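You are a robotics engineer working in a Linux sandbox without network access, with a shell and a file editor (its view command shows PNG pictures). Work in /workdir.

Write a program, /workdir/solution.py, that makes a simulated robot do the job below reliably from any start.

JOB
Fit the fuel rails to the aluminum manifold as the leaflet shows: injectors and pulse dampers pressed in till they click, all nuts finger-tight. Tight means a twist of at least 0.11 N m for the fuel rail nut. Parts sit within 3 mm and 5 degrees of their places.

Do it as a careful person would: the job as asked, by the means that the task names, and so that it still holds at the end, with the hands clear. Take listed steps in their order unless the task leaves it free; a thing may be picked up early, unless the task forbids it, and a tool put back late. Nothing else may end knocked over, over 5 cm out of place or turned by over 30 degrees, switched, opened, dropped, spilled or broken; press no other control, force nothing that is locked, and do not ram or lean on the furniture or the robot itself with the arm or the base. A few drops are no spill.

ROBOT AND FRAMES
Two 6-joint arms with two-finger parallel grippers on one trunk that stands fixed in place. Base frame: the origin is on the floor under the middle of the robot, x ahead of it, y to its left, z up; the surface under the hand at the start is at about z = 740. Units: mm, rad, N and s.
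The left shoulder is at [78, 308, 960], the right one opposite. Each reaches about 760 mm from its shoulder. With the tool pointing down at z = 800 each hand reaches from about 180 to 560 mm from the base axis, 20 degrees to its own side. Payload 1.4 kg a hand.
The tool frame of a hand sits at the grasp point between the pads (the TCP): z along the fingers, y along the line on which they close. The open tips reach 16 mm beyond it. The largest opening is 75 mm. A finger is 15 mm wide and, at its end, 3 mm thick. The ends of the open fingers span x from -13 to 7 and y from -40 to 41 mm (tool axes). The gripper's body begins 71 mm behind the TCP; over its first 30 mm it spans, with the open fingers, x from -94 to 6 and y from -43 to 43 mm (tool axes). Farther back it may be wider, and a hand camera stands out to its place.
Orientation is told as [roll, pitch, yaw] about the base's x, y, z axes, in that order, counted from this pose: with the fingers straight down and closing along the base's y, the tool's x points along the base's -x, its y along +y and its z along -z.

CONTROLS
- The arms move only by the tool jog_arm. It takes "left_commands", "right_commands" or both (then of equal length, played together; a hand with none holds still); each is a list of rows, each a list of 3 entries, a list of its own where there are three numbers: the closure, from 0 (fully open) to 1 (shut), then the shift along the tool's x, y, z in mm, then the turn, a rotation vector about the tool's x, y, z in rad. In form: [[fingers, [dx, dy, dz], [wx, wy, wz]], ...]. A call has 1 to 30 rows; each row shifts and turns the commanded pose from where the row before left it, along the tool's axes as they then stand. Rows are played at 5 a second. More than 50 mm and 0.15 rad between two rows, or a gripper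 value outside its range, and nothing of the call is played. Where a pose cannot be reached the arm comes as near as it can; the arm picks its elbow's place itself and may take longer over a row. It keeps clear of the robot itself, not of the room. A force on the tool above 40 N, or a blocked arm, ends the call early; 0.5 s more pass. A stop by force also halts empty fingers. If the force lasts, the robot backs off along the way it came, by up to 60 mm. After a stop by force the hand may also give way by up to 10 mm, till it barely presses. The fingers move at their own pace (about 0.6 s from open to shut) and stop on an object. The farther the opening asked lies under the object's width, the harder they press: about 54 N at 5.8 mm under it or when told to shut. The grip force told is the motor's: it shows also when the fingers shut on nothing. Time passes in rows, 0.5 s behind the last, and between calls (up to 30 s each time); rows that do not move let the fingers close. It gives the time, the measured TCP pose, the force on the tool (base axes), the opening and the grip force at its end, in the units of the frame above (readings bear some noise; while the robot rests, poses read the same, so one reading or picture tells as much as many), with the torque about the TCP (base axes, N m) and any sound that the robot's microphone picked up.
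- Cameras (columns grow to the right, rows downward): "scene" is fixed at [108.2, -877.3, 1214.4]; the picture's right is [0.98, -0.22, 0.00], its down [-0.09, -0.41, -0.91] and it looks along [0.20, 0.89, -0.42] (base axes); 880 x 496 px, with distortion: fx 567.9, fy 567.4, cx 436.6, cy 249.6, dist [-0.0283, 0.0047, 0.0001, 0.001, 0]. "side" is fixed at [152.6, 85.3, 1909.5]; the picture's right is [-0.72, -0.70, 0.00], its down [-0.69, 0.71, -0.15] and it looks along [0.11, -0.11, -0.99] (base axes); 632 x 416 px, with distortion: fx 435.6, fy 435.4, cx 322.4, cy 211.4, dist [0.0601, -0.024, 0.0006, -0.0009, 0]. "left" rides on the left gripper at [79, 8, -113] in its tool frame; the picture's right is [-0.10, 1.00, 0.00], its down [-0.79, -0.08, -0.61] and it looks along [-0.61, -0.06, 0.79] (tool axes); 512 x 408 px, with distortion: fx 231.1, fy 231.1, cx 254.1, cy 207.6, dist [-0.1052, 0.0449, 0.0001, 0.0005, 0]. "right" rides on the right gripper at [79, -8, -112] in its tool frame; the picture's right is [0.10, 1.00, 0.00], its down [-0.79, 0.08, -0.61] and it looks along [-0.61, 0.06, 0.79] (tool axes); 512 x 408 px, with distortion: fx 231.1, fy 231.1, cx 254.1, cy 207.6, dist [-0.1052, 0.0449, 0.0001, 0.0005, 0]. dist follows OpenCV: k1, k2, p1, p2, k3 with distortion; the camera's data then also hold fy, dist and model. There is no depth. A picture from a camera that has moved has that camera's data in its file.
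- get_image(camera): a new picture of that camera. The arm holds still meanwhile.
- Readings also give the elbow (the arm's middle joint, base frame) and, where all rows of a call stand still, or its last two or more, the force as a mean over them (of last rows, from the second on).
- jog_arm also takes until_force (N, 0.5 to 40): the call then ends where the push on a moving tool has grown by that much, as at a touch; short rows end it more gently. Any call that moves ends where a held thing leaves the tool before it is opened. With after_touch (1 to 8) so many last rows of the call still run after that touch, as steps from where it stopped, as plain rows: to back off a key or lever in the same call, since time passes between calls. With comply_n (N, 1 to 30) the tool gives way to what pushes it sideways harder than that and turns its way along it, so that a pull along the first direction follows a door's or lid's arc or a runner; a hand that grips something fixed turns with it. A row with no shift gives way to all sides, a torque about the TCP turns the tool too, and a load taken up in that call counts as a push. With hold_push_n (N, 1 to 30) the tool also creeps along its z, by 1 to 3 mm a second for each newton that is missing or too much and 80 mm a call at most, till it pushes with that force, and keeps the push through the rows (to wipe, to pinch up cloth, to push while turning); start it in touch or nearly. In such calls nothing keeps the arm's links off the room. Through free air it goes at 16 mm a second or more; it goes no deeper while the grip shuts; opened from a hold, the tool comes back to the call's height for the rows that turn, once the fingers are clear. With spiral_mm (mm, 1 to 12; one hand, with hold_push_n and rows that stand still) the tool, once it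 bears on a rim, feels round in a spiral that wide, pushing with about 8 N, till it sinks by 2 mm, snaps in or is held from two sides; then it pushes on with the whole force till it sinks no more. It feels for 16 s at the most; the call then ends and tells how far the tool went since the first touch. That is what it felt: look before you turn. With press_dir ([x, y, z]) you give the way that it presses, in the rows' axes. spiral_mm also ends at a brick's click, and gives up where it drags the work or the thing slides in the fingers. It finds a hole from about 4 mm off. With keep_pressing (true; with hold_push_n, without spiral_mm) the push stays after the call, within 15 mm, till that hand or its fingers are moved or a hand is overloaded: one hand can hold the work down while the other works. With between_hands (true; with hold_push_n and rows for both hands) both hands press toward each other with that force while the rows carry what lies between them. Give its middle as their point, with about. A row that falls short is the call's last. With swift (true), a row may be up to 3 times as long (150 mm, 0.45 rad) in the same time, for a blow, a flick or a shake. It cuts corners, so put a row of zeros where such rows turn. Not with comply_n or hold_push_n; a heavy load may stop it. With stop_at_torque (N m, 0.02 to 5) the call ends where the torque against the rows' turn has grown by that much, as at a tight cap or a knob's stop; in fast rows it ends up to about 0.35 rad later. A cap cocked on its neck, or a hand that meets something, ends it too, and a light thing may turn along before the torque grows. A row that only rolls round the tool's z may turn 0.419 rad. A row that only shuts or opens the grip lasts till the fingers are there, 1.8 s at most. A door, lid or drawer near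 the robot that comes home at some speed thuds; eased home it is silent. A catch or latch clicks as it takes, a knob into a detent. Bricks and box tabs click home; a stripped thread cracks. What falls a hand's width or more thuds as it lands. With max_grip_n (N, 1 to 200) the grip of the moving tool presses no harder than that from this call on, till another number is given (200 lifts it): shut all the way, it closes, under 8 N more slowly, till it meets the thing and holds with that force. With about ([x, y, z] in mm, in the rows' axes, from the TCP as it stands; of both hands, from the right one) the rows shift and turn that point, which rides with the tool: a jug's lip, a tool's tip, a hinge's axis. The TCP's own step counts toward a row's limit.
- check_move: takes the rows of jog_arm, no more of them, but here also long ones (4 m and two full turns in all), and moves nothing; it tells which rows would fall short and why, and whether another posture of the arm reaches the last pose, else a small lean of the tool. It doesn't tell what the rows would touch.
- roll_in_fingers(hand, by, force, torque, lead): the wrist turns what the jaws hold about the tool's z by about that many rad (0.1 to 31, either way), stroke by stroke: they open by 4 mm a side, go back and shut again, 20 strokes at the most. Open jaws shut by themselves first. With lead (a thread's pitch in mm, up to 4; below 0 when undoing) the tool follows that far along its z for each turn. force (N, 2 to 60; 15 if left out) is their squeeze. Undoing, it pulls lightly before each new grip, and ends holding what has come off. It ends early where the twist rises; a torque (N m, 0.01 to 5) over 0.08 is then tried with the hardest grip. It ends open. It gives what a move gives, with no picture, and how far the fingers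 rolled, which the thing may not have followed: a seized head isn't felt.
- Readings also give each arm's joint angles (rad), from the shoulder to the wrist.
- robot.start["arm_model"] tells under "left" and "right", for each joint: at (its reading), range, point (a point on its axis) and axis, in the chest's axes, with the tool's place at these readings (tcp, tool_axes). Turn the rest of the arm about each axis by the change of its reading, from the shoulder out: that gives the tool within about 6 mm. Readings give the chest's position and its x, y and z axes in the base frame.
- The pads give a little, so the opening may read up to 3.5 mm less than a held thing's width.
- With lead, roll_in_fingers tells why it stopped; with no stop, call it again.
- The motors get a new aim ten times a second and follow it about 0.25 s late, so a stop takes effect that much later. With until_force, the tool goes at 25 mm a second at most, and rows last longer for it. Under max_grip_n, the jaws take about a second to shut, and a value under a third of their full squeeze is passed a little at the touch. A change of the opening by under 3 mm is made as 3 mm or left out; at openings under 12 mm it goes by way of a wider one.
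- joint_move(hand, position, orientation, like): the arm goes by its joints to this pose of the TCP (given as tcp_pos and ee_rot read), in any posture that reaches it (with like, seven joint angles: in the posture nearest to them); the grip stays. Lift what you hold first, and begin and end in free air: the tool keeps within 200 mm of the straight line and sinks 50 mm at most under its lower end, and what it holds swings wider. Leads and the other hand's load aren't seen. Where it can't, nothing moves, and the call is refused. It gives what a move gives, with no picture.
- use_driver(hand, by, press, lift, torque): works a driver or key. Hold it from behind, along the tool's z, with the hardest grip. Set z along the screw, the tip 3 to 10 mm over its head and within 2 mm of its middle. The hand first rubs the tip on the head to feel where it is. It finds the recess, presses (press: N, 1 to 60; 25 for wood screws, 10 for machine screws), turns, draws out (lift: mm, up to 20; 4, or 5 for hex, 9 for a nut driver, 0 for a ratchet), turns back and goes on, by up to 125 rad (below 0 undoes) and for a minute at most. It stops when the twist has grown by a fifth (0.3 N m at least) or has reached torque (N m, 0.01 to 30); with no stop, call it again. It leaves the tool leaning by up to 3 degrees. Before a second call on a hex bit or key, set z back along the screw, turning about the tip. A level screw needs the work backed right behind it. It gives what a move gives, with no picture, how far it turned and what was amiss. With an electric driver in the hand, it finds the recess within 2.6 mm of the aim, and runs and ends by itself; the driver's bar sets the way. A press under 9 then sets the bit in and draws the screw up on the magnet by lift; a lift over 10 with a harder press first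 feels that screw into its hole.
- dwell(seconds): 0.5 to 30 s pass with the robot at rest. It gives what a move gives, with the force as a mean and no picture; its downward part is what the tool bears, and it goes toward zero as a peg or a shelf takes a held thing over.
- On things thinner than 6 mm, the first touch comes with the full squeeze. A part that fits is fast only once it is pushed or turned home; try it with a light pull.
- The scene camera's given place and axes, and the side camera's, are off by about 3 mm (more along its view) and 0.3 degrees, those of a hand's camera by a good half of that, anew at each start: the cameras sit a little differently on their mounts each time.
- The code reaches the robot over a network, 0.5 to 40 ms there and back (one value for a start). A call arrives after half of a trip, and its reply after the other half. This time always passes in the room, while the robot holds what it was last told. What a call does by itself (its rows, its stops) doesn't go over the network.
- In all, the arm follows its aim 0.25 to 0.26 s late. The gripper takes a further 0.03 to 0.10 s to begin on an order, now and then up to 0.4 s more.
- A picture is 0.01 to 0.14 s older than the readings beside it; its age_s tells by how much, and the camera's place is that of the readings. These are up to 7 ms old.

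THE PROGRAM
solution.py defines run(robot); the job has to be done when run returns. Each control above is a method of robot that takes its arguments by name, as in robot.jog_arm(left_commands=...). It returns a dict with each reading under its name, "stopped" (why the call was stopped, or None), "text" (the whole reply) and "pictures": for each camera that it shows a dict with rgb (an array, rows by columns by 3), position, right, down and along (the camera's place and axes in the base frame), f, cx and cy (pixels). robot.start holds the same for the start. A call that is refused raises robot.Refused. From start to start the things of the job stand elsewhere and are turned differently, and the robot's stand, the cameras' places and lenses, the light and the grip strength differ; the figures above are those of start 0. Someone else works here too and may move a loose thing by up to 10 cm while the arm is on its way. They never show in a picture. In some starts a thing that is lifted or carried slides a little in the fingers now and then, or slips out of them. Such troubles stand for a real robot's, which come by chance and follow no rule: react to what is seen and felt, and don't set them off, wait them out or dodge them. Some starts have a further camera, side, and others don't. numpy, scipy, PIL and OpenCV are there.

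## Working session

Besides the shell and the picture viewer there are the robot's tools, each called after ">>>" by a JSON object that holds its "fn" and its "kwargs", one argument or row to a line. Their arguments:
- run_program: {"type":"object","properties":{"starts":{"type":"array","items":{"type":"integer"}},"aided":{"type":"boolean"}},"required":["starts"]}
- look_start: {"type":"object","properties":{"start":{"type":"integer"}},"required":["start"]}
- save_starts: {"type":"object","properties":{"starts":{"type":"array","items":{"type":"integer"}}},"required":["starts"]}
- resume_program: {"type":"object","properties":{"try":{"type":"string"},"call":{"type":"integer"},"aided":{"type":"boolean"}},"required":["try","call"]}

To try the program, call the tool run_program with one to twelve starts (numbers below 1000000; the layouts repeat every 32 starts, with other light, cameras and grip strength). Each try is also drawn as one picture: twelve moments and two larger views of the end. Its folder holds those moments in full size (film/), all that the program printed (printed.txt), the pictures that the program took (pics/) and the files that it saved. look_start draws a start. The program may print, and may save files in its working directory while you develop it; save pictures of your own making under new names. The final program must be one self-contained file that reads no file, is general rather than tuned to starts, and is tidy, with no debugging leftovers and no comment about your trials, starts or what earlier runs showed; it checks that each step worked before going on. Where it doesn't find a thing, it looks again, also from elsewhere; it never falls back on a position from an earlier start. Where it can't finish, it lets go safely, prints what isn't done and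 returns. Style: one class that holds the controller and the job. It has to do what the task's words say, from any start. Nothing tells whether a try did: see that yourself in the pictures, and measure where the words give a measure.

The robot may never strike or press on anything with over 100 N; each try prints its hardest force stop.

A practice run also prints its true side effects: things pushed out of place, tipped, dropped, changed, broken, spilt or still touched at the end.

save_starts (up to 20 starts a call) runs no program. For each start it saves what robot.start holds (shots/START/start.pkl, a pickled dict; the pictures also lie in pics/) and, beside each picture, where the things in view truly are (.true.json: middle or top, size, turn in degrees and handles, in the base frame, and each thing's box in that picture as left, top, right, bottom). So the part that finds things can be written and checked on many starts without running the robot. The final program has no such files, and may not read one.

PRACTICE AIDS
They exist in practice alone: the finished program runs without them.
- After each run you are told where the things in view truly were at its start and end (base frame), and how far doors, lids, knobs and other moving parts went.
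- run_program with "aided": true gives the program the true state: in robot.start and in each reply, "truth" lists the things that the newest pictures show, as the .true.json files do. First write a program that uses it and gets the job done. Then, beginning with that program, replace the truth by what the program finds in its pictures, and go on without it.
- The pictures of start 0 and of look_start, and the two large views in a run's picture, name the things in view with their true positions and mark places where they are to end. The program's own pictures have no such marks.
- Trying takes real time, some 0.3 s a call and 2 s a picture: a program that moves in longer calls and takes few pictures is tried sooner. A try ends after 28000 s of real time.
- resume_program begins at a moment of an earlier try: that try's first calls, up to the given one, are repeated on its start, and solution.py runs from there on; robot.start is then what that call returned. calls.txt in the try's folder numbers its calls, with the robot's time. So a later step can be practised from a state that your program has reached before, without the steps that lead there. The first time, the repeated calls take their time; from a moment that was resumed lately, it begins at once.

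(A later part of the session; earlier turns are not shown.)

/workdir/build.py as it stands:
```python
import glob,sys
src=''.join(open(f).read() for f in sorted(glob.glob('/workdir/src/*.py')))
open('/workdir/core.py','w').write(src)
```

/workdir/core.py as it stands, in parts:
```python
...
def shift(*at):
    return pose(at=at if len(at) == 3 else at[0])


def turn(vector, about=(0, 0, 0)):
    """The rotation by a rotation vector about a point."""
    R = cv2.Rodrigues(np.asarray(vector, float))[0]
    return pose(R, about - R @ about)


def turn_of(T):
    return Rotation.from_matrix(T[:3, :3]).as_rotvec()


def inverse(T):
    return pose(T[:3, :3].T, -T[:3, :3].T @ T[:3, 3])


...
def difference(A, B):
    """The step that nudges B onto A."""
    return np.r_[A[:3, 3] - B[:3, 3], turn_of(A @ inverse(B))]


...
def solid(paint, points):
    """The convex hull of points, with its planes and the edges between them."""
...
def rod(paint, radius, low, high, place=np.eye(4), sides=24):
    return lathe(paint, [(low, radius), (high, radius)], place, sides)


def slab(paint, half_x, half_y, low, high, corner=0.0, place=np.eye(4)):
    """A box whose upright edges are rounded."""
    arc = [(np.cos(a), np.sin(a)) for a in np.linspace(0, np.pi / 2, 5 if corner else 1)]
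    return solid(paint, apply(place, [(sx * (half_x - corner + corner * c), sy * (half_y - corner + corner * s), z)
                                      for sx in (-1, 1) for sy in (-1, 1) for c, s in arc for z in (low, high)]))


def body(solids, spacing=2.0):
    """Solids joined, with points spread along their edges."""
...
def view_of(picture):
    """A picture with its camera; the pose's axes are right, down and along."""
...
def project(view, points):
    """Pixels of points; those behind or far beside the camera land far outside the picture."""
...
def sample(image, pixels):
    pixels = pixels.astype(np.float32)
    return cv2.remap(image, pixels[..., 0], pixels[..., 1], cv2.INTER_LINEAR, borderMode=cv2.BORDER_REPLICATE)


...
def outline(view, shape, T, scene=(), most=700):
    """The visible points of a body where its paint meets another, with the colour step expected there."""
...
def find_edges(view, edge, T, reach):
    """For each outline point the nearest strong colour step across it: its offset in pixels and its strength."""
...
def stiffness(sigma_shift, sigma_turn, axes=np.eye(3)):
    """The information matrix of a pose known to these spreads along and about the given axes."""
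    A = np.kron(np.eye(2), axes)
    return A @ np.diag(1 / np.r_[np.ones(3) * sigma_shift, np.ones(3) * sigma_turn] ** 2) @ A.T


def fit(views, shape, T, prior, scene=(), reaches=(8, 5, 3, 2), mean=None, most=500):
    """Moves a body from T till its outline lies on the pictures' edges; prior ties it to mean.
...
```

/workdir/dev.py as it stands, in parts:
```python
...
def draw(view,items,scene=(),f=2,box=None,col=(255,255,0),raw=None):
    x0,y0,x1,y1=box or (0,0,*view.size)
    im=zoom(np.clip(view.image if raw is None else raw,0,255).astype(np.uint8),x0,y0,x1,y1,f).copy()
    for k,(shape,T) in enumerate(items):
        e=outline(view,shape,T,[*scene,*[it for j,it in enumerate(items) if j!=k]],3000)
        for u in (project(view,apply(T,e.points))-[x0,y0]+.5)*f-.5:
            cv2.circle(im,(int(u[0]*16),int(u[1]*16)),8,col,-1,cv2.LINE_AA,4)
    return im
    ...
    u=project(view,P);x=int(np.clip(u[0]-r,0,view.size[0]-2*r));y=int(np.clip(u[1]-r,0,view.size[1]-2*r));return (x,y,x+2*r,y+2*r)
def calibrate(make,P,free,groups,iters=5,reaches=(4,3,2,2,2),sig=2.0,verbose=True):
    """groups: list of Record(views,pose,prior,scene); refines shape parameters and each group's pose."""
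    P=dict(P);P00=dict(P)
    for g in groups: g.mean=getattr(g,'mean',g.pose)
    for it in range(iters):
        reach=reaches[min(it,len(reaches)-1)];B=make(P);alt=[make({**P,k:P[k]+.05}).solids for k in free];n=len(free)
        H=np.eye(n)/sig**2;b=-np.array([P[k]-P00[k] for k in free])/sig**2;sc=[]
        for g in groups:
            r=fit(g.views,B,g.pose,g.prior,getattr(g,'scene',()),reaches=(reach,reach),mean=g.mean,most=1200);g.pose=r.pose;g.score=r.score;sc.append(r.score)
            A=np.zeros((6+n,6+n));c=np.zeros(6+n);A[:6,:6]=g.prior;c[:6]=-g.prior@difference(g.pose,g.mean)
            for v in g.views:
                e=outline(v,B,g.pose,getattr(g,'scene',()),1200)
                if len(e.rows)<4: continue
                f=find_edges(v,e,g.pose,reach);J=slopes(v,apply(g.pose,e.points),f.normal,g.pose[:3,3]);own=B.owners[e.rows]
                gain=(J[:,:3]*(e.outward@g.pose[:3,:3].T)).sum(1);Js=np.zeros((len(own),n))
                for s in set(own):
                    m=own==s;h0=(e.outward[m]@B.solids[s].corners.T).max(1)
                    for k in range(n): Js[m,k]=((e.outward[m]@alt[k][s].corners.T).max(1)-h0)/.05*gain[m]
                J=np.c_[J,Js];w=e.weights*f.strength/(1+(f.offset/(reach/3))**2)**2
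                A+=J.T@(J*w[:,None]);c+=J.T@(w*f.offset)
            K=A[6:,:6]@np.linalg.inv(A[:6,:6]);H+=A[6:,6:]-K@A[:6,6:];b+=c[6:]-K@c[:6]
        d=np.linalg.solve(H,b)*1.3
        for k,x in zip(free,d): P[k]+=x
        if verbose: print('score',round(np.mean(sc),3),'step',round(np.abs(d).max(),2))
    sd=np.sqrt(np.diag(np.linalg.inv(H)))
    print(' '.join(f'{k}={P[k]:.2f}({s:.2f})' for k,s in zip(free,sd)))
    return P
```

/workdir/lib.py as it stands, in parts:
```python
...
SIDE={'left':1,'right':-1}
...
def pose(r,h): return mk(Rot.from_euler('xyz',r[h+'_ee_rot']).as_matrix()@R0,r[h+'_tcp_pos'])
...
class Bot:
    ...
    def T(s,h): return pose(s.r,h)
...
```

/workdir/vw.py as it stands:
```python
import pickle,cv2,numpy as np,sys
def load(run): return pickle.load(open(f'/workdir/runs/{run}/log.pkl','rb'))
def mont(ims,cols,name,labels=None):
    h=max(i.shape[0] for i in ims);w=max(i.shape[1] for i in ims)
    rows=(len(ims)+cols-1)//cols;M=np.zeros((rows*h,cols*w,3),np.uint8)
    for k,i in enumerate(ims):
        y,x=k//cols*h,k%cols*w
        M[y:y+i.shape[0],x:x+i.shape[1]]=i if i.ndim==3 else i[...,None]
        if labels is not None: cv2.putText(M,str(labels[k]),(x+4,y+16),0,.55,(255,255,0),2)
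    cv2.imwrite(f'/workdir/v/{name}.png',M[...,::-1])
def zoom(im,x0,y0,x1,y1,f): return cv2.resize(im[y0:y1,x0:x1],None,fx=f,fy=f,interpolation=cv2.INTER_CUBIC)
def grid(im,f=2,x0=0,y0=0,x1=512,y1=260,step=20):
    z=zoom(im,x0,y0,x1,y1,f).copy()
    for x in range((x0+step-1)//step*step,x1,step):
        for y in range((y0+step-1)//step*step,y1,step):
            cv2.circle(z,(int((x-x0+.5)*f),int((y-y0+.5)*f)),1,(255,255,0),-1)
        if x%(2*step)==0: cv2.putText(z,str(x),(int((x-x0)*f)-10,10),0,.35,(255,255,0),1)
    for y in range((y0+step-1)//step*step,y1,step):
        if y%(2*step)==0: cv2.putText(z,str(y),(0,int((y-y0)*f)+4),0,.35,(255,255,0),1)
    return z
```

View /workdir/v/a.png

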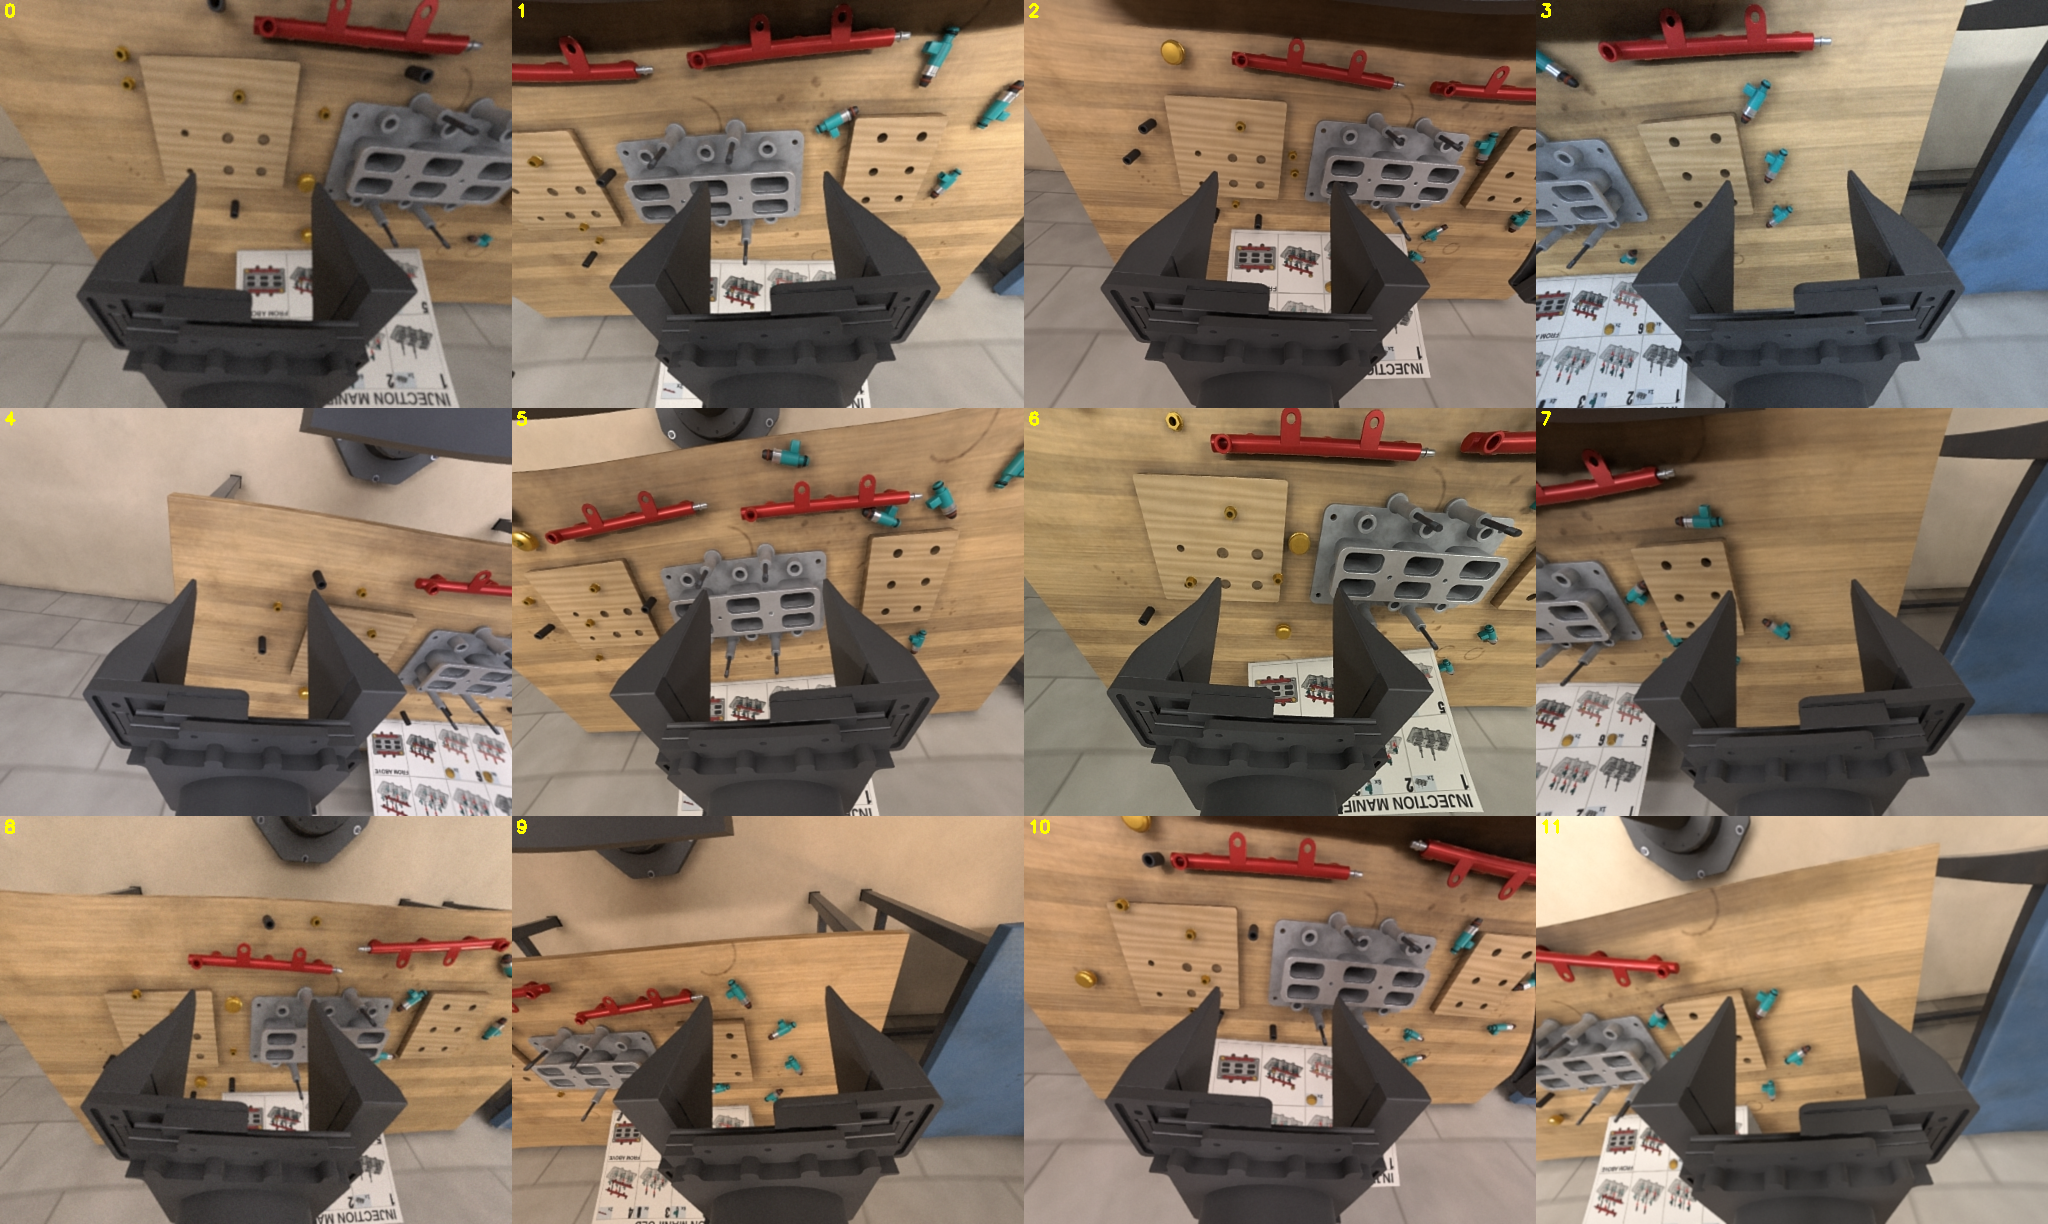

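```bash
cd /workdir; export OMP_NUM_THREADS=1; cat > t2.py <<'E'
from dev import *
import lib
ims=[];raw=[]
for h in ('left','right'):
    A=[];I=[]
    for i in range(32):
        s=pickle.load(open(f'shots/{i}/start.pkl','rb'));p=s['pictures'][h]
        M=inverse(lib.pose(s,h))@view_of(p).pose
        A.append(np.r_[M[:3,3],turn_of(M)]);I.append(p['rgb'])
    A=np.mean(A,0);v=view_of(p);v.pose=shift(A[:3])@turn(A[3:]);print(h,v.pose.round(4).tolist())
    im=np.median(I,0).astype(np.float32);raw.append(zoom((255*(im/255)**.5).astype(np.uint8),60,150,450,408,2.5))
    for y in (-37.5,37.5):
        xs,zs=np.arange(-100,50,.3),np.arange(-90,30,.3)
        g=np.stack([*np.meshgrid(xs,[y],zs,indexing='ij')],-1)[:,0].transpose(1,0,2)
        r=(255*(sample(im,project(v,g))/255)**.5).astype(np.uint8).copy()
        for x in range(-100,50,10):
            for z in range(-90,30,10): cv2.circle(r,(int((x+100)/.3),int((z+90)/.3)),3 if x==0 and z==0 else 1,(255,255,0),-1)
        ims.append(r)
mont(ims,4,'a');mont(raw,2,'b')
E
python t2.py
```

```text
left [[-0.0976, -0.7871, -0.6091, 79.0134], [0.9952, -0.0772, -0.0597, 7.6598], [-0.0001, -0.612, 0.7908, -112.153], [0.0, 0.0, 0.0, 1.0]]
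right [[0.0973, -0.7871, -0.6091, 78.9087], [0.9953, 0.0769, 0.0596, -7.6831], [-0.0001, -0.612, 0.7909, -112.3941], [0.0, 0.0, 0.0, 1.0]]
```

View /workdir/v/a.png

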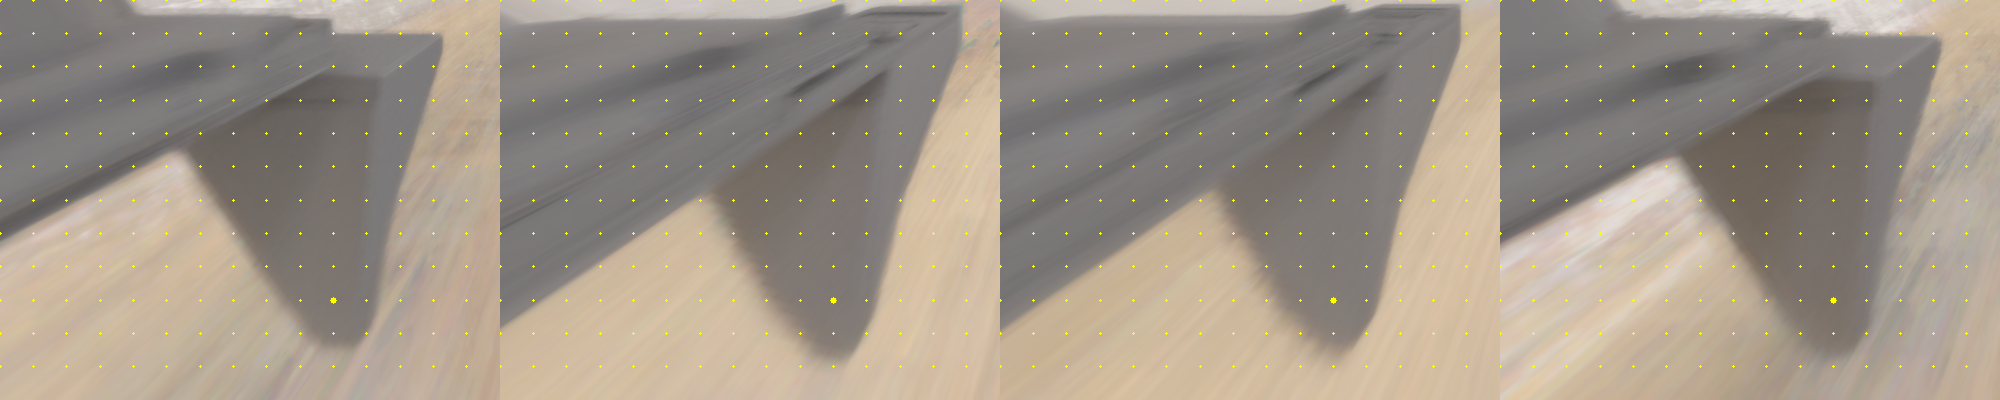

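View /workdir/v/b.png

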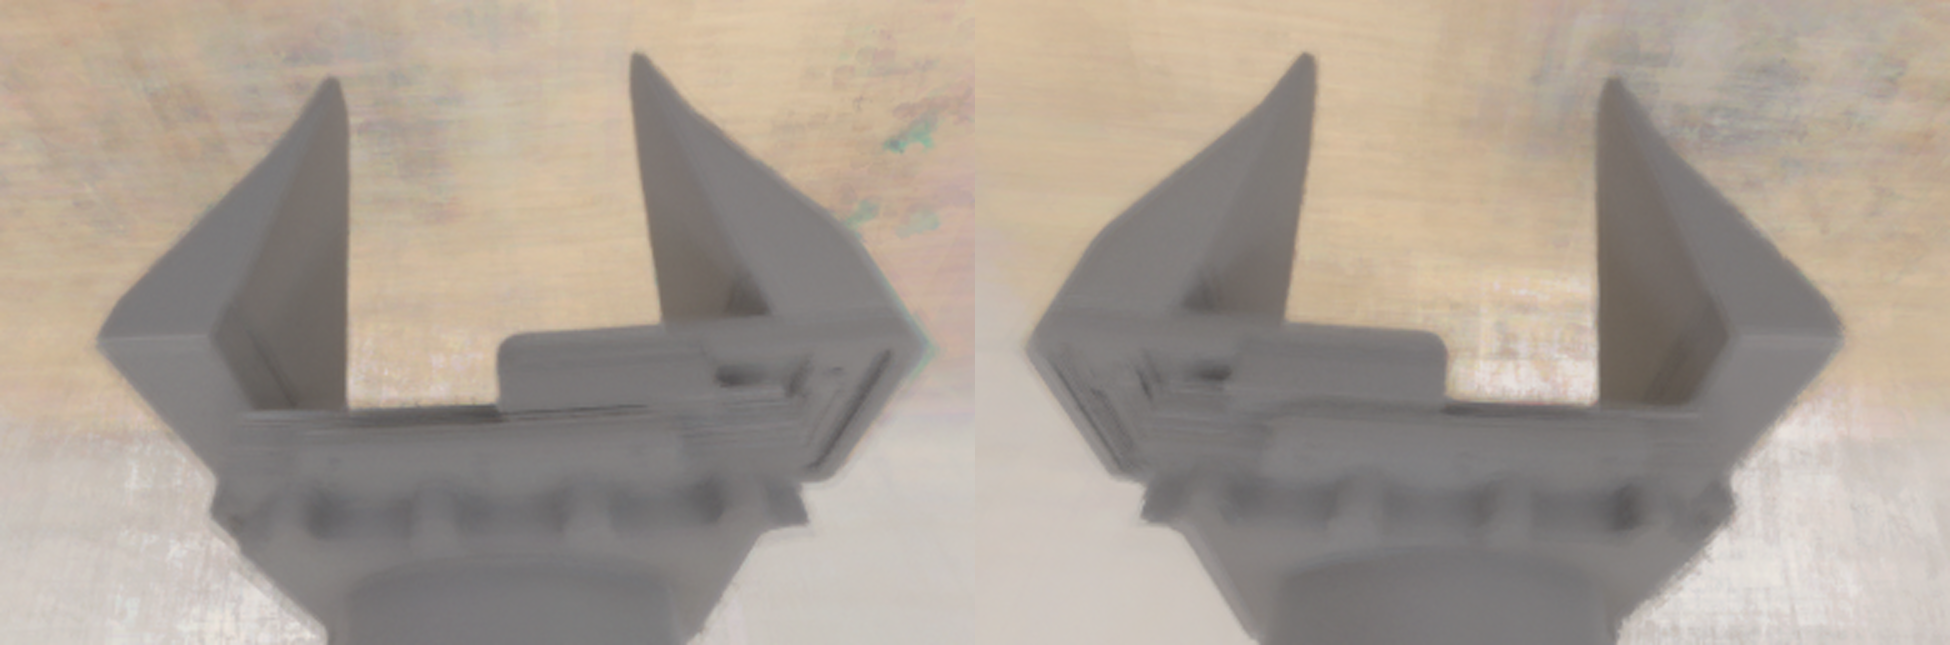

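```bash
cd /workdir; export OMP_NUM_THREADS=1; cat > t2.py <<'E'
from dev import *
L=load('007_start0')
g=lambda im:(255*(im/255)**.55).astype(np.uint8)
ims=[g(zoom(L[i]['pic']['rgb'],180,160,340,320,3.2)) for i in (133,137,140,146,149,159)]
for i in (138,144):
    v=view_of(L[i]['pic']);u=project(v,np.array([380,-40,1000.])).astype(int);ims.append(g(zoom(L[i]['pic']['rgb'],u[0]-110,max(u[1]-110,0),u[0]+110,max(u[1]-110,0)+220,2.33)))
mont(ims,4,'a')
E
python t2.py
```

```text
(no output)
```

View /workdir/v/a.png

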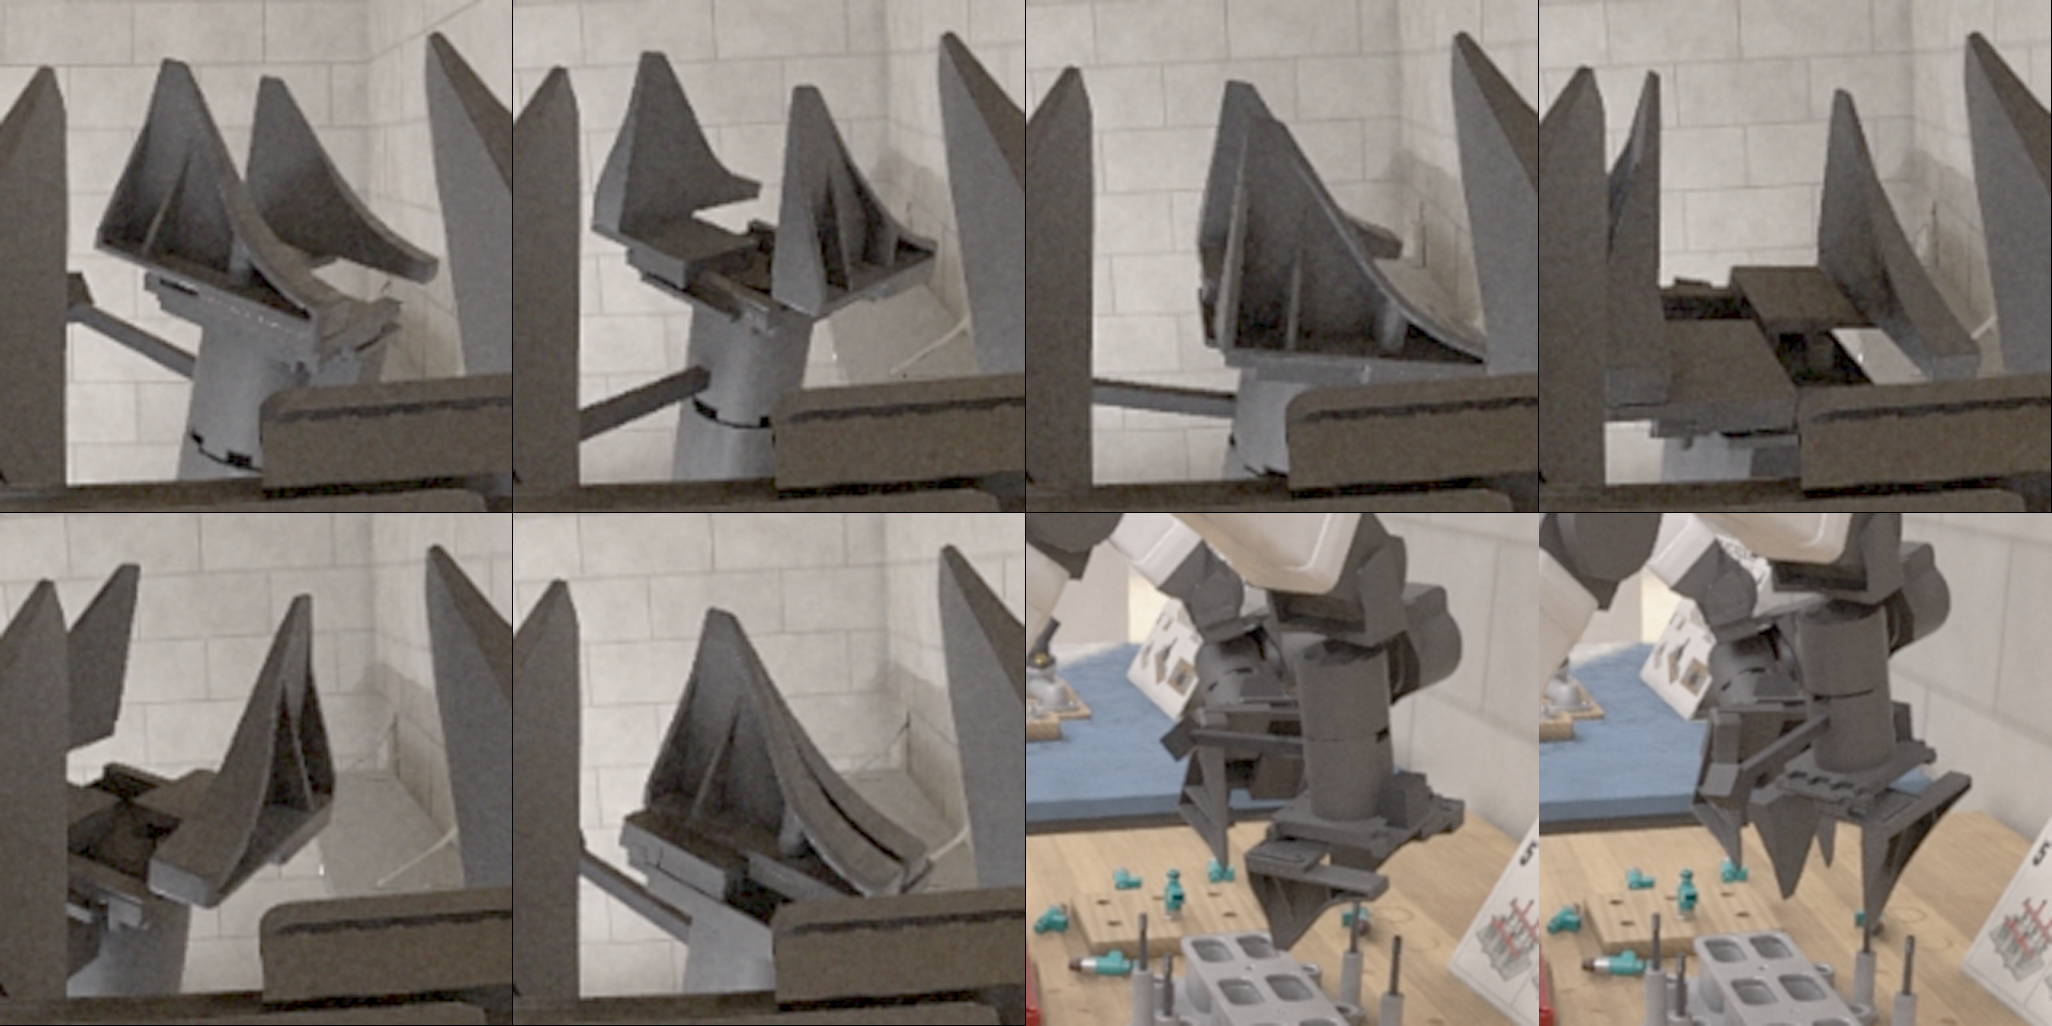

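```bash
cd /workdir; export OMP_NUM_THREADS=1; cat > grip0.py <<'E'
from dev import *
import lib
ZS=[15.5,0,-20,-40,-55,-66]
G0=dict(f0=5,f1=7,f2=9,f3=11,f4=12.5,f5=13.5,b0=-4,b1=-13,b2=-25,b3=-41,b4=-62,b5=-86,t0=2.5,t1=4,t2=9,t3=15,t4=20,t5=21,z0=15.5,i0=0,i1=0,z5=-66)
def fingers(p,op=75,sp=2):
    S=[]
    for s in (-1,1):
        sec=[[(p[a+str(k)],s*(op/2+p.get(f'i{min(k,1)}')+d),p.get(f'z{k}',z)) for a in 'fb' for d in (0,p[f't{k}'])] for k,z in enumerate(ZS)]
        S+=[solid('robot',a+b) for a,b in zip(sec,sec[1:])]
    return S
def hand(p,op=75):
    return body(fingers(p,op),2)
REST=body([slab('robot',51,43,-92,-68,0,shift(-39,0,0)),rod('robot',29,-200,-90,shift(-44,0,0))])
def nominal(h):
    s=lib.SIDE[h];v=view_of(dict(right=[-.0975*s,.9952,0],down=[-.7871,-.077*s,-.612],along=[-.6091,-.0597*s,.7909],position=[78.96,7.67*s,-112.27],rgb=np.zeros((4,4,3)),f=1,cx=0,cy=0));return v.pose
if __name__=='__main__':
    groups=[]
    for h in ('left','right'):
        for i in range(32):
            s=pickle.load(open(f'shots/{i}/start.pkl','rb'));v=view_of(s['pictures'][h]);C=nominal(h);v.pose=C
            # prior about the camera's place
            A=np.eye(6);c=C[:3,3];A[:3,3:]=np.array([[0,c[2],-c[1]],[-c[2],0,c[0]],[c[1],-c[0],0]])
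            v.image=v.image[:];v.size=np.array([512,285])
            groups.append(Record(views=[v],pose=np.eye(4),prior=A.T@stiffness(1.2,.003)@A*.3,scene=[(REST,np.eye(4))]))
    L=load('007_start0');other=[]
    B=hand(G0)
    for i in (133,134,135,137,140,143,146,149):
        v=view_of(L[i]['pic']);v.own=[(B,inverse(nominal('left'))),(REST,inverse(nominal('left')))];T=lib.pose(L[i]['r'],'right');best=None
        for d in itertools.product((-20,0,20),(0,),(-20,0,20)):
            r=fit([v],B,shift(d)@T,stiffness(15,.06),reaches=(12,8,5,3,2))
            if best is None or r.score>best.score:best=r
        print(i,best.score,difference(best.pose,T));other.append(Record(views=[v],pose=best.pose,prior=stiffness(15,.06),scene=[]))
    P=G0
    for rep in range(2):
        for g in other: g.scene=[(REST,g.pose)]
        P=calibrate(hand,P,list(G0),groups+other*3,iters=4,reaches=(4,3,2,2))
    pickle.dump(P,open('gripP.pkl','wb'))
    D=np.array([difference(inverse(g.pose)@g.views[0].pose,g.views[0].pose) for g in groups])*[1,1,1,57,57,57];print(D.mean(0),D.std(0),[round(g.score,2) for g in groups[::6]+other])
    B=hand(P)
    mont([draw(g.views[0],[(B,g.pose)],g.scene,3.2,(180,160,340,320)) for g in other[:6]]+[draw(g.views[0],[(B,g.pose)],g.scene,2.5,b) for g in groups[:1] for b in ((80,150,280,285),(250,150,450,285))],4,'a')
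E
time python grip0.py
```

```text
133 0.44898987395904777 [ 2.94  5.93 16.14 -0.04 -0.03 -0.01]
134 0.5313457250658679 [-2.64 -6.14 27.8  -0.01 -0.   -0.02]
135 0.4229774175734112 [ 0.29 10.   17.54 -0.06  0.01 -0.02]
137 0.5237612651237896 [ 0.7  11.13 15.13  0.03 -0.01  0.04]
140 0.3607406565212145 [ 1.21  4.03 15.13 -0.04 -0.05  0.01]
143 0.4724066844584047 [ 1.59 10.81 13.96 -0.07 -0.03  0.  ]
146 0.38582981530123384 [-1.93  8.2  16.25 -0.03  0.01  0.02]
149 0.40500785609044754 [-2.36  5.08 13.08  0.01 -0.06  0.01]
score 0.495 step 2.6
score 0.529 step 0.92
score 0.539 step 0.89
score 0.549 step 1.0
f0=6.96(0.25) f1=9.39(0.30) f2=8.43(0.32) f3=11.60(0.33) f4=11.47(0.41) f5=14.03(0.45) b0=-3.59(1.68) b1=-14.00(1.10) b2=-25.00(2.00) b3=-41.54(1.74) b4=-61.91(1.93) b5=-85.18(1.10) t0=2.78(0.67) t1=3.07(0.64) t2=8.77(0.65) t3=15.79(0.63) t4=19.74(0.64) t5=22.34(0.43) z0=13.66(0.26) i0=-0.12(0.06) i1=-0.67(0.05) z5=-65.45(0.40)
score 0.574 step 1.6
score 0.619 step 0.95
score 0.599 step 0.67
score 0.598 step 0.47
f0=8.13(0.20) f1=9.25(0.28) f2=8.74(0.29) f3=10.58(0.32) f4=10.81(0.37) f5=12.72(0.44) b0=-2.73(1.18) b1=-13.12(1.00) b2=-25.04(2.00) b3=-41.81(1.70) b4=-62.65(1.54) b5=-84.89(1.31) t0=2.90(0.61) t1=3.75(0.59) t2=8.20(0.59) t3=16.71(0.58) t4=20.32(0.59) t5=23.56(0.41) z0=11.74(0.21) i0=-0.70(0.05) i1=-0.82(0.04) z5=-64.34(0.37)
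[ 0.58  0.3  -1.16 -0.02 -0.03 -0.01] [1.22 0.75 1.34 0.06 0.05 0.06] [np.float64(0.67), np.float64(0.64), np.float64(0.69), np.float64(0.48), np.float64(0.56), np.float64(0.68), np.float64(0.66), np.float64(0.54), np.float64(0.48), np.float64(0.61), np.float64(0.55), np.float64(0.6), np.float64(0.74), np.float64(0.73), np.float64(0.69), np.float64(0.75), np.float64(0.67), np.float64(0.49), np.float64(0.66)]
real	0m14.454s
user	0m13.658s
sys	0m0.364s
```

View /workdir/v/a.png

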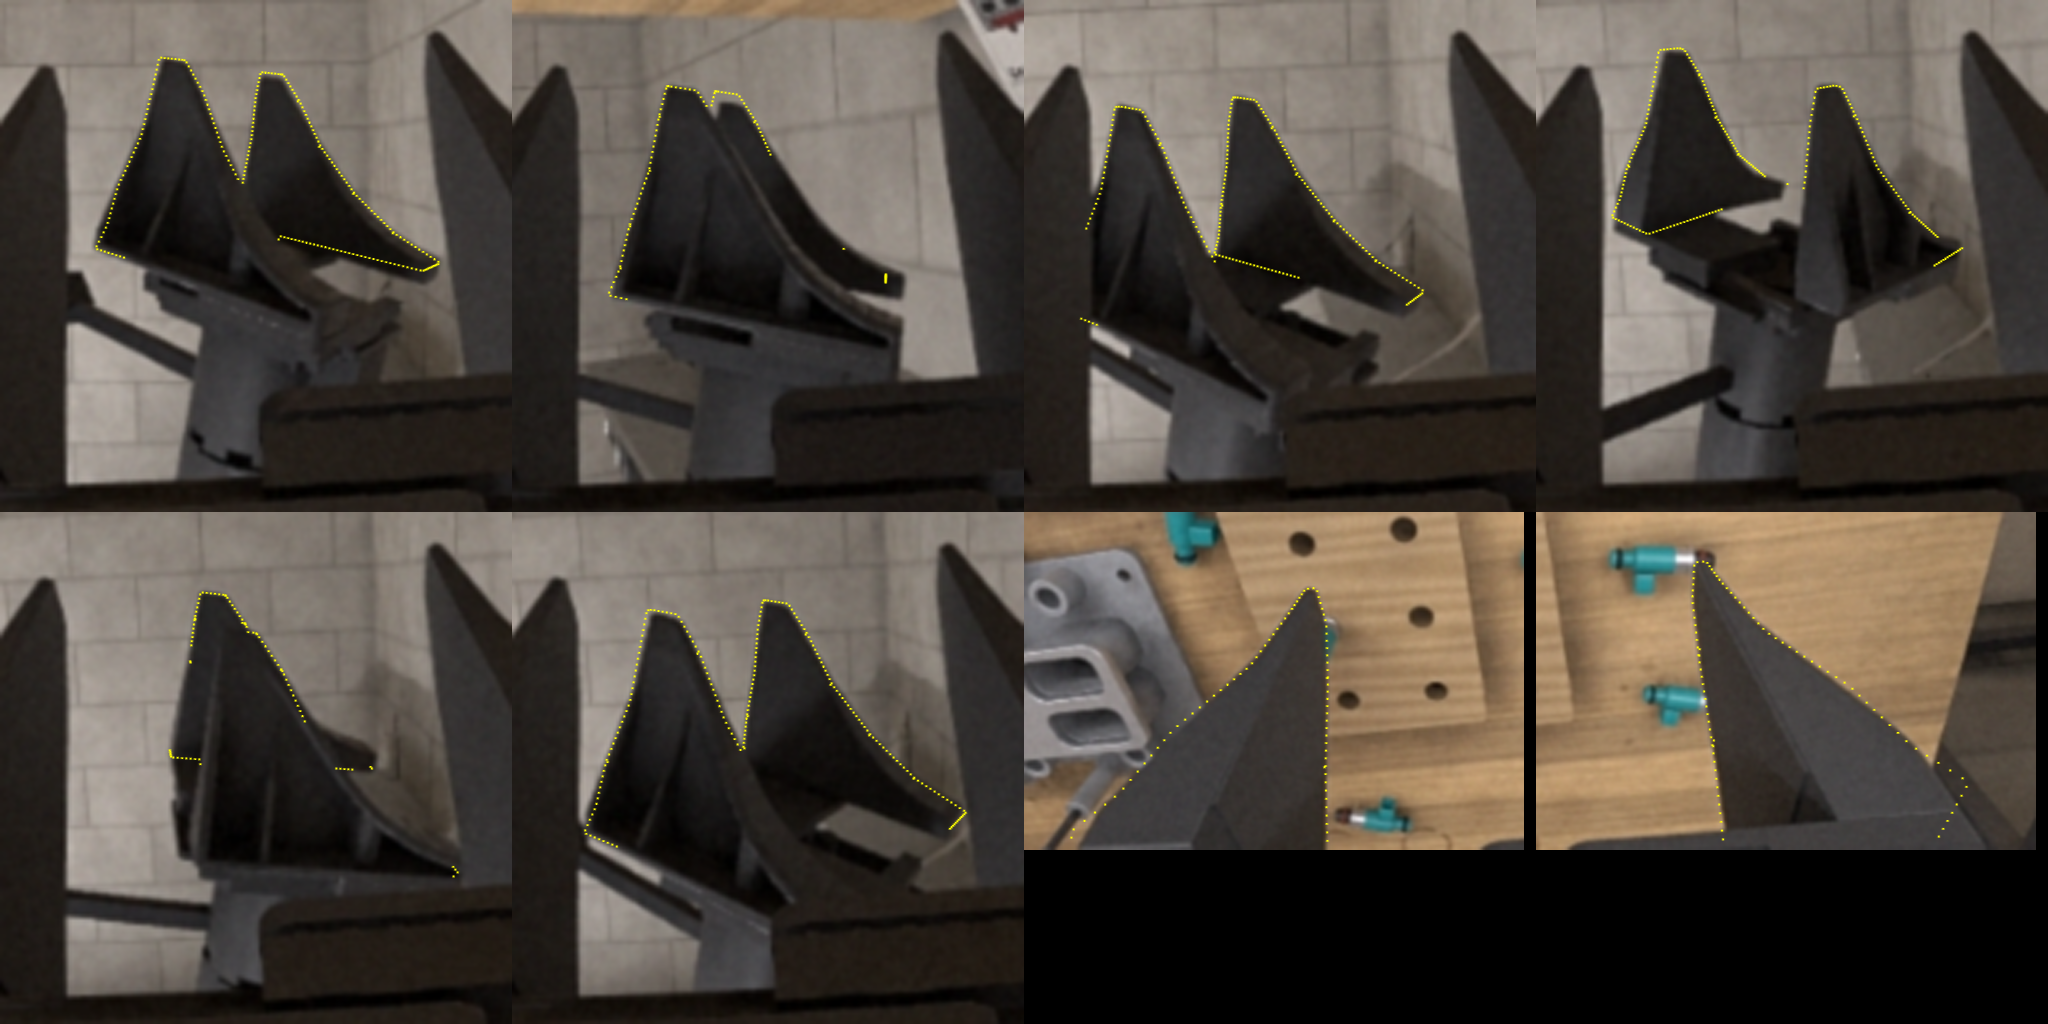

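```bash
cd /workdir; export OMP_NUM_THREADS=1; python - <<'E'
import re
s=open('dev.py').read()
old=s[s.index("                gain=(J[:,:3]"):s.index("                J=np.c_[J,Js]")]
new="""                Js=np.einsum('nj,knj->nk',J[:,:3]@g.pose[:3,:3],DP[:,e.rows])
"""
s=s.replace(old,new)
s=s.replace("        H=np.eye(n)/sig**2","        DP=motions(B,alt)\n        H=np.eye(n)/sig**2")
s=s.replace("def calibrate(","""def motions(B,alt):
    DP=np.zeros((len(alt),len(B.points),3))
    for i,s in enumerate(B.solids):
        m=np.flatnonzero(B.owners==i)
        if not len(m): continue
        a,b=s.edges[:,0],s.edges[:,1];t=np.clip(((B.points[m][:,None]-a)*(b-a)).sum(2)/((b-a)**2).sum(1),0,1)
        j=np.linalg.norm(a+t[...,None]*(b-a)-B.points[m][:,None],axis=2).argmin(1);t=t[np.arange(len(m)),j][:,None]
        for k,S in enumerate(alt):
            c=S[i].corners
            if c.shape==s.corners.shape and np.allclose(c,s.corners): continue
            d=lambda p:c[np.linalg.norm(p[:,None]-c,axis=2).argmin(1)]-p
            DP[k,m]=np.clip(((1-t)*d(a[j])+t*d(b[j]))/.05,-3,3)
    return DP
def calibrate(""")
open('dev.py','w').write(s)
E
cat > t2.py <<'E'
from grip0 import *
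P=pickle.load(open('gripP.pkl','rb'));B=hand(P)
for i in range(0,8):
  for h in ('left','right'):
    s=pickle.load(open(f'shots/{i}/start.pkl','rb'));v=view_of(s['pictures'][h]);v.pose=nominal(h);v.size=np.array([512,260])
    r=fit([v],B,np.eye(4),stiffness(2,.005),[(REST,np.eye(4))],reaches=(4,3,2));e=outline(v,B,r.pose,[(REST,np.eye(4))]);f=find_edges(v,e,r.pose,2)
    t=np.arange(-5,5.1,1);pr=sample(s['pictures'][h]['rgb'].astype(np.float32),f.target[:,None]+f.normal[:,None]*t[:,None])[...,0]
    ok=(pr[:,-1]>140)&(pr[:,0]<70);pr=pr[ok];pr=(pr-pr[:,:1])/(pr[:,-1:]-pr[:,:1]);print(i,h,ok.sum(),np.median(pr,0))
E
python t2.py
```

```text
0 left 77 [ 0.   -0.    0.    0.01  0.07  0.5   0.94  1.01  1.01  0.99  1.  ]
0 right 69 [ 0.   -0.    0.    0.03  0.15  0.46  0.78  0.94  0.99  0.99  1.  ]
1 left 87 [ 0.   -0.    0.    0.01  0.1   0.47  0.89  1.    1.    1.    1.  ]
1 right 13 [0.   0.   0.01 0.03 0.18 0.48 0.79 0.97 1.   1.   1.  ]
2 left 74 [0.   0.   0.   0.01 0.11 0.47 0.86 0.98 1.   1.   1.  ]
2 right 83 [ 0.   -0.   -0.    0.    0.05  0.46  0.93  0.99  1.    1.    1.  ]
3 left 87 [0.   0.   0.01 0.01 0.09 0.49 0.91 1.   1.   1.   1.  ]
3 right 82 [ 0.   -0.    0.    0.01  0.09  0.47  0.86  1.    1.    1.    1.  ]
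4 left 62 [0.   0.   0.01 0.04 0.18 0.46 0.76 0.93 0.98 1.   1.  ]
4 right 62 [0.   0.   0.   0.01 0.12 0.48 0.88 0.99 1.   1.   1.  ]
5 left 62 [ 0.   -0.   -0.    0.01  0.08  0.45  0.89  0.98  1.    1.    1.  ]
5 right 91 [0.   0.   0.   0.01 0.09 0.46 0.87 0.99 1.   1.   1.  ]
6 left 80 [0.   0.   0.   0.01 0.08 0.47 0.9  0.99 1.   1.   1.  ]
6 right 77 [ 0.   -0.    0.   -0.    0.03  0.46  0.97  0.99  0.99  1.    1.  ]
7 left 78 [0.   0.   0.01 0.02 0.11 0.47 0.87 0.99 0.99 1.   1.  ]
7 right 63 [ 0.   -0.    0.01  0.02  0.13  0.47  0.85  0.99  1.    1.    1.  ]
```

```bash
cd /workdir; export OMP_NUM_THREADS=1; python - <<'E'
s=open('grip0.py').read()
s=s.replace("ZS=[15.5,0,-20,-40,-55,-66]","ZS=[15.5,-2,-20,-40,-54,-64,-71]")
s=s.replace("G0=dict(f0=5,f1=7,f2=9,f3=11,f4=12.5,f5=13.5,b0=-4,b1=-13,b2=-25,b3=-41,b4=-62,b5=-86,t0=2.5,t1=4,t2=9,t3=15,t4=20,t5=21,z0=15.5,i0=0,i1=0,z5=-66)",
"G0=dict(f0=5,f1=7,f2=8.5,f3=10.5,f4=11.5,f5=12.5,f6=13,b0=-4,b1=-14,b2=-25,b3=-42,b4=-61,b5=-84,b6=-84,t0=2.5,t1=4,t2=9,t3=16,t4=20,t5=21,t6=21,z0=15.5,i0=0,i1=0,z6=-71)")
s=s.replace("calibrate(hand,P,list(G0)","calibrate(hand,P,[k for k in G0 if k not in ('i0','i1')]").replace("@A*.3","@A*2").replace("range(2):\n        for g in other","range(3):\n        for g in other")
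open('grip0.py','w').write(s)
E
python grip0.py | tail -8
```

```text
score 0.65 step 0.26
f0=6.49(0.15) f1=7.80(0.28) f2=9.66(0.22) f3=8.34(0.28) f4=10.54(0.21) f5=16.46(0.23) f6=10.27(0.65) b0=-4.82(0.25) b1=-18.28(0.19) b2=-29.83(0.19) b3=-43.68(0.38) b4=-63.25(0.89) b5=-87.51(0.90) b6=-85.73(1.01) t0=2.74(0.10) t1=4.38(0.22) t2=6.87(0.19) t3=17.02(0.29) t4=20.05(0.17) t5=15.93(0.16) t6=20.45(0.38) z0=14.54(0.15) z6=-71.39(0.58)
score 0.638 step 1.32
score 0.645 step 0.56
score 0.648 step 0.3
score 0.648 step 0.43
f0=6.50(0.15) f1=7.86(0.28) f2=9.73(0.22) f3=8.31(0.29) f4=10.56(0.21) f5=16.61(0.22) f6=10.14(0.58) b0=-4.75(0.25) b1=-18.34(0.19) b2=-29.85(0.19) b3=-43.70(0.39) b4=-63.19(0.89) b5=-89.47(0.86) b6=-86.19(1.19) t0=2.72(0.10) t1=4.35(0.22) t2=6.77(0.19) t3=17.06(0.29) t4=20.01(0.17) t5=15.81(0.15) t6=20.48(0.36) z0=14.53(0.15) z6=-71.15(0.51)
[ 0.01  0.18 -0.36 -0.02 -0.01 -0.01] [0.98 0.7  0.78 0.05 0.03 0.04] [np.float64(0.76), np.float64(0.78), np.float64(0.76), np.float64(0.61), np.float64(0.7), np.float64(0.75), np.float64(0.76), np.float64(0.71), np.float64(0.59), np.float64(0.76), np.float64(0.69), np.float64(0.67), np.float64(0.58), np.float64(0.72), np.float64(0.7), np.float64(0.67), np.float64(0.6), np.float64(0.49), np.float64(0.57)]
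```

```bash
cd /workdir; export OMP_NUM_THREADS=1; python - <<'E'
s=open('grip0.py').read()
s=s.replace("ZS=[15.5,-2,-20,-40,-54,-64,-71]","ZS=[15.5,-4,-22,-44,-58,-71]")
i=s.index("G0=dict");j=s.index("def hand")
s=s[:i]+'''G0=dict(f=6.5,df=6,b0=-4.7,b1=-18,b2=-30,b3=-48,b4=-70,b5=-88,t0=2.7,t1=4.3,t2=8,t3=16,t4=19,t5=20,z0=15)
def fingers(p,op=75,sp=2):
    S=[]
    for s in (-1,1):
        sec=[[(x,s*(op/2+d),p.get(f'z{k}',z)) for x in (p['f']+p['df']*(15-z)/86,p[f'b{k}']) for d in (0,p[f't{k}'])] for k,z in enumerate(ZS)]
        S+=[solid('robot',a+b) for a,b in zip(sec,sec[1:])]
    return S
'''+s[j:]
s=s.replace("[512,285]","[512,262]").replace("(80,150,280,285),(250,150,450,285)","(100,150,260,262),(280,150,440,262)").replace("g.scene,2.5,b","g.scene,3.2,b")
open('grip0.py','w').write(s)
E
python grip0.py | tail -3
```

```text
score 0.644 step 0.3
f=6.57(0.15) df=2.56(0.33) b0=-4.98(0.24) b1=-20.05(0.19) b2=-31.58(0.24) b3=-52.09(0.67) b4=-76.22(1.16) b5=-90.67(0.89) t0=2.78(0.09) t1=5.29(0.09) t2=10.17(0.15) t3=18.90(0.22) t4=23.15(0.23) t5=16.56(0.89) z0=14.69(0.15)
[-0.01  0.2  -0.16 -0.01 -0.   -0.01] [0.9  0.68 0.56 0.04 0.03 0.03] [np.float64(0.74), np.float64(0.69), np.float64(0.77), np.float64(0.53), np.float64(0.65), np.float64(0.76), np.float64(0.74), np.float64(0.65), np.float64(0.5), np.float64(0.72), np.float64(0.63), np.float64(0.76), np.float64(0.46), np.float64(0.79), np.float64(0.79), np.float64(0.91), np.float64(0.69), np.float64(0.58), np.float64(0.78)]
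```

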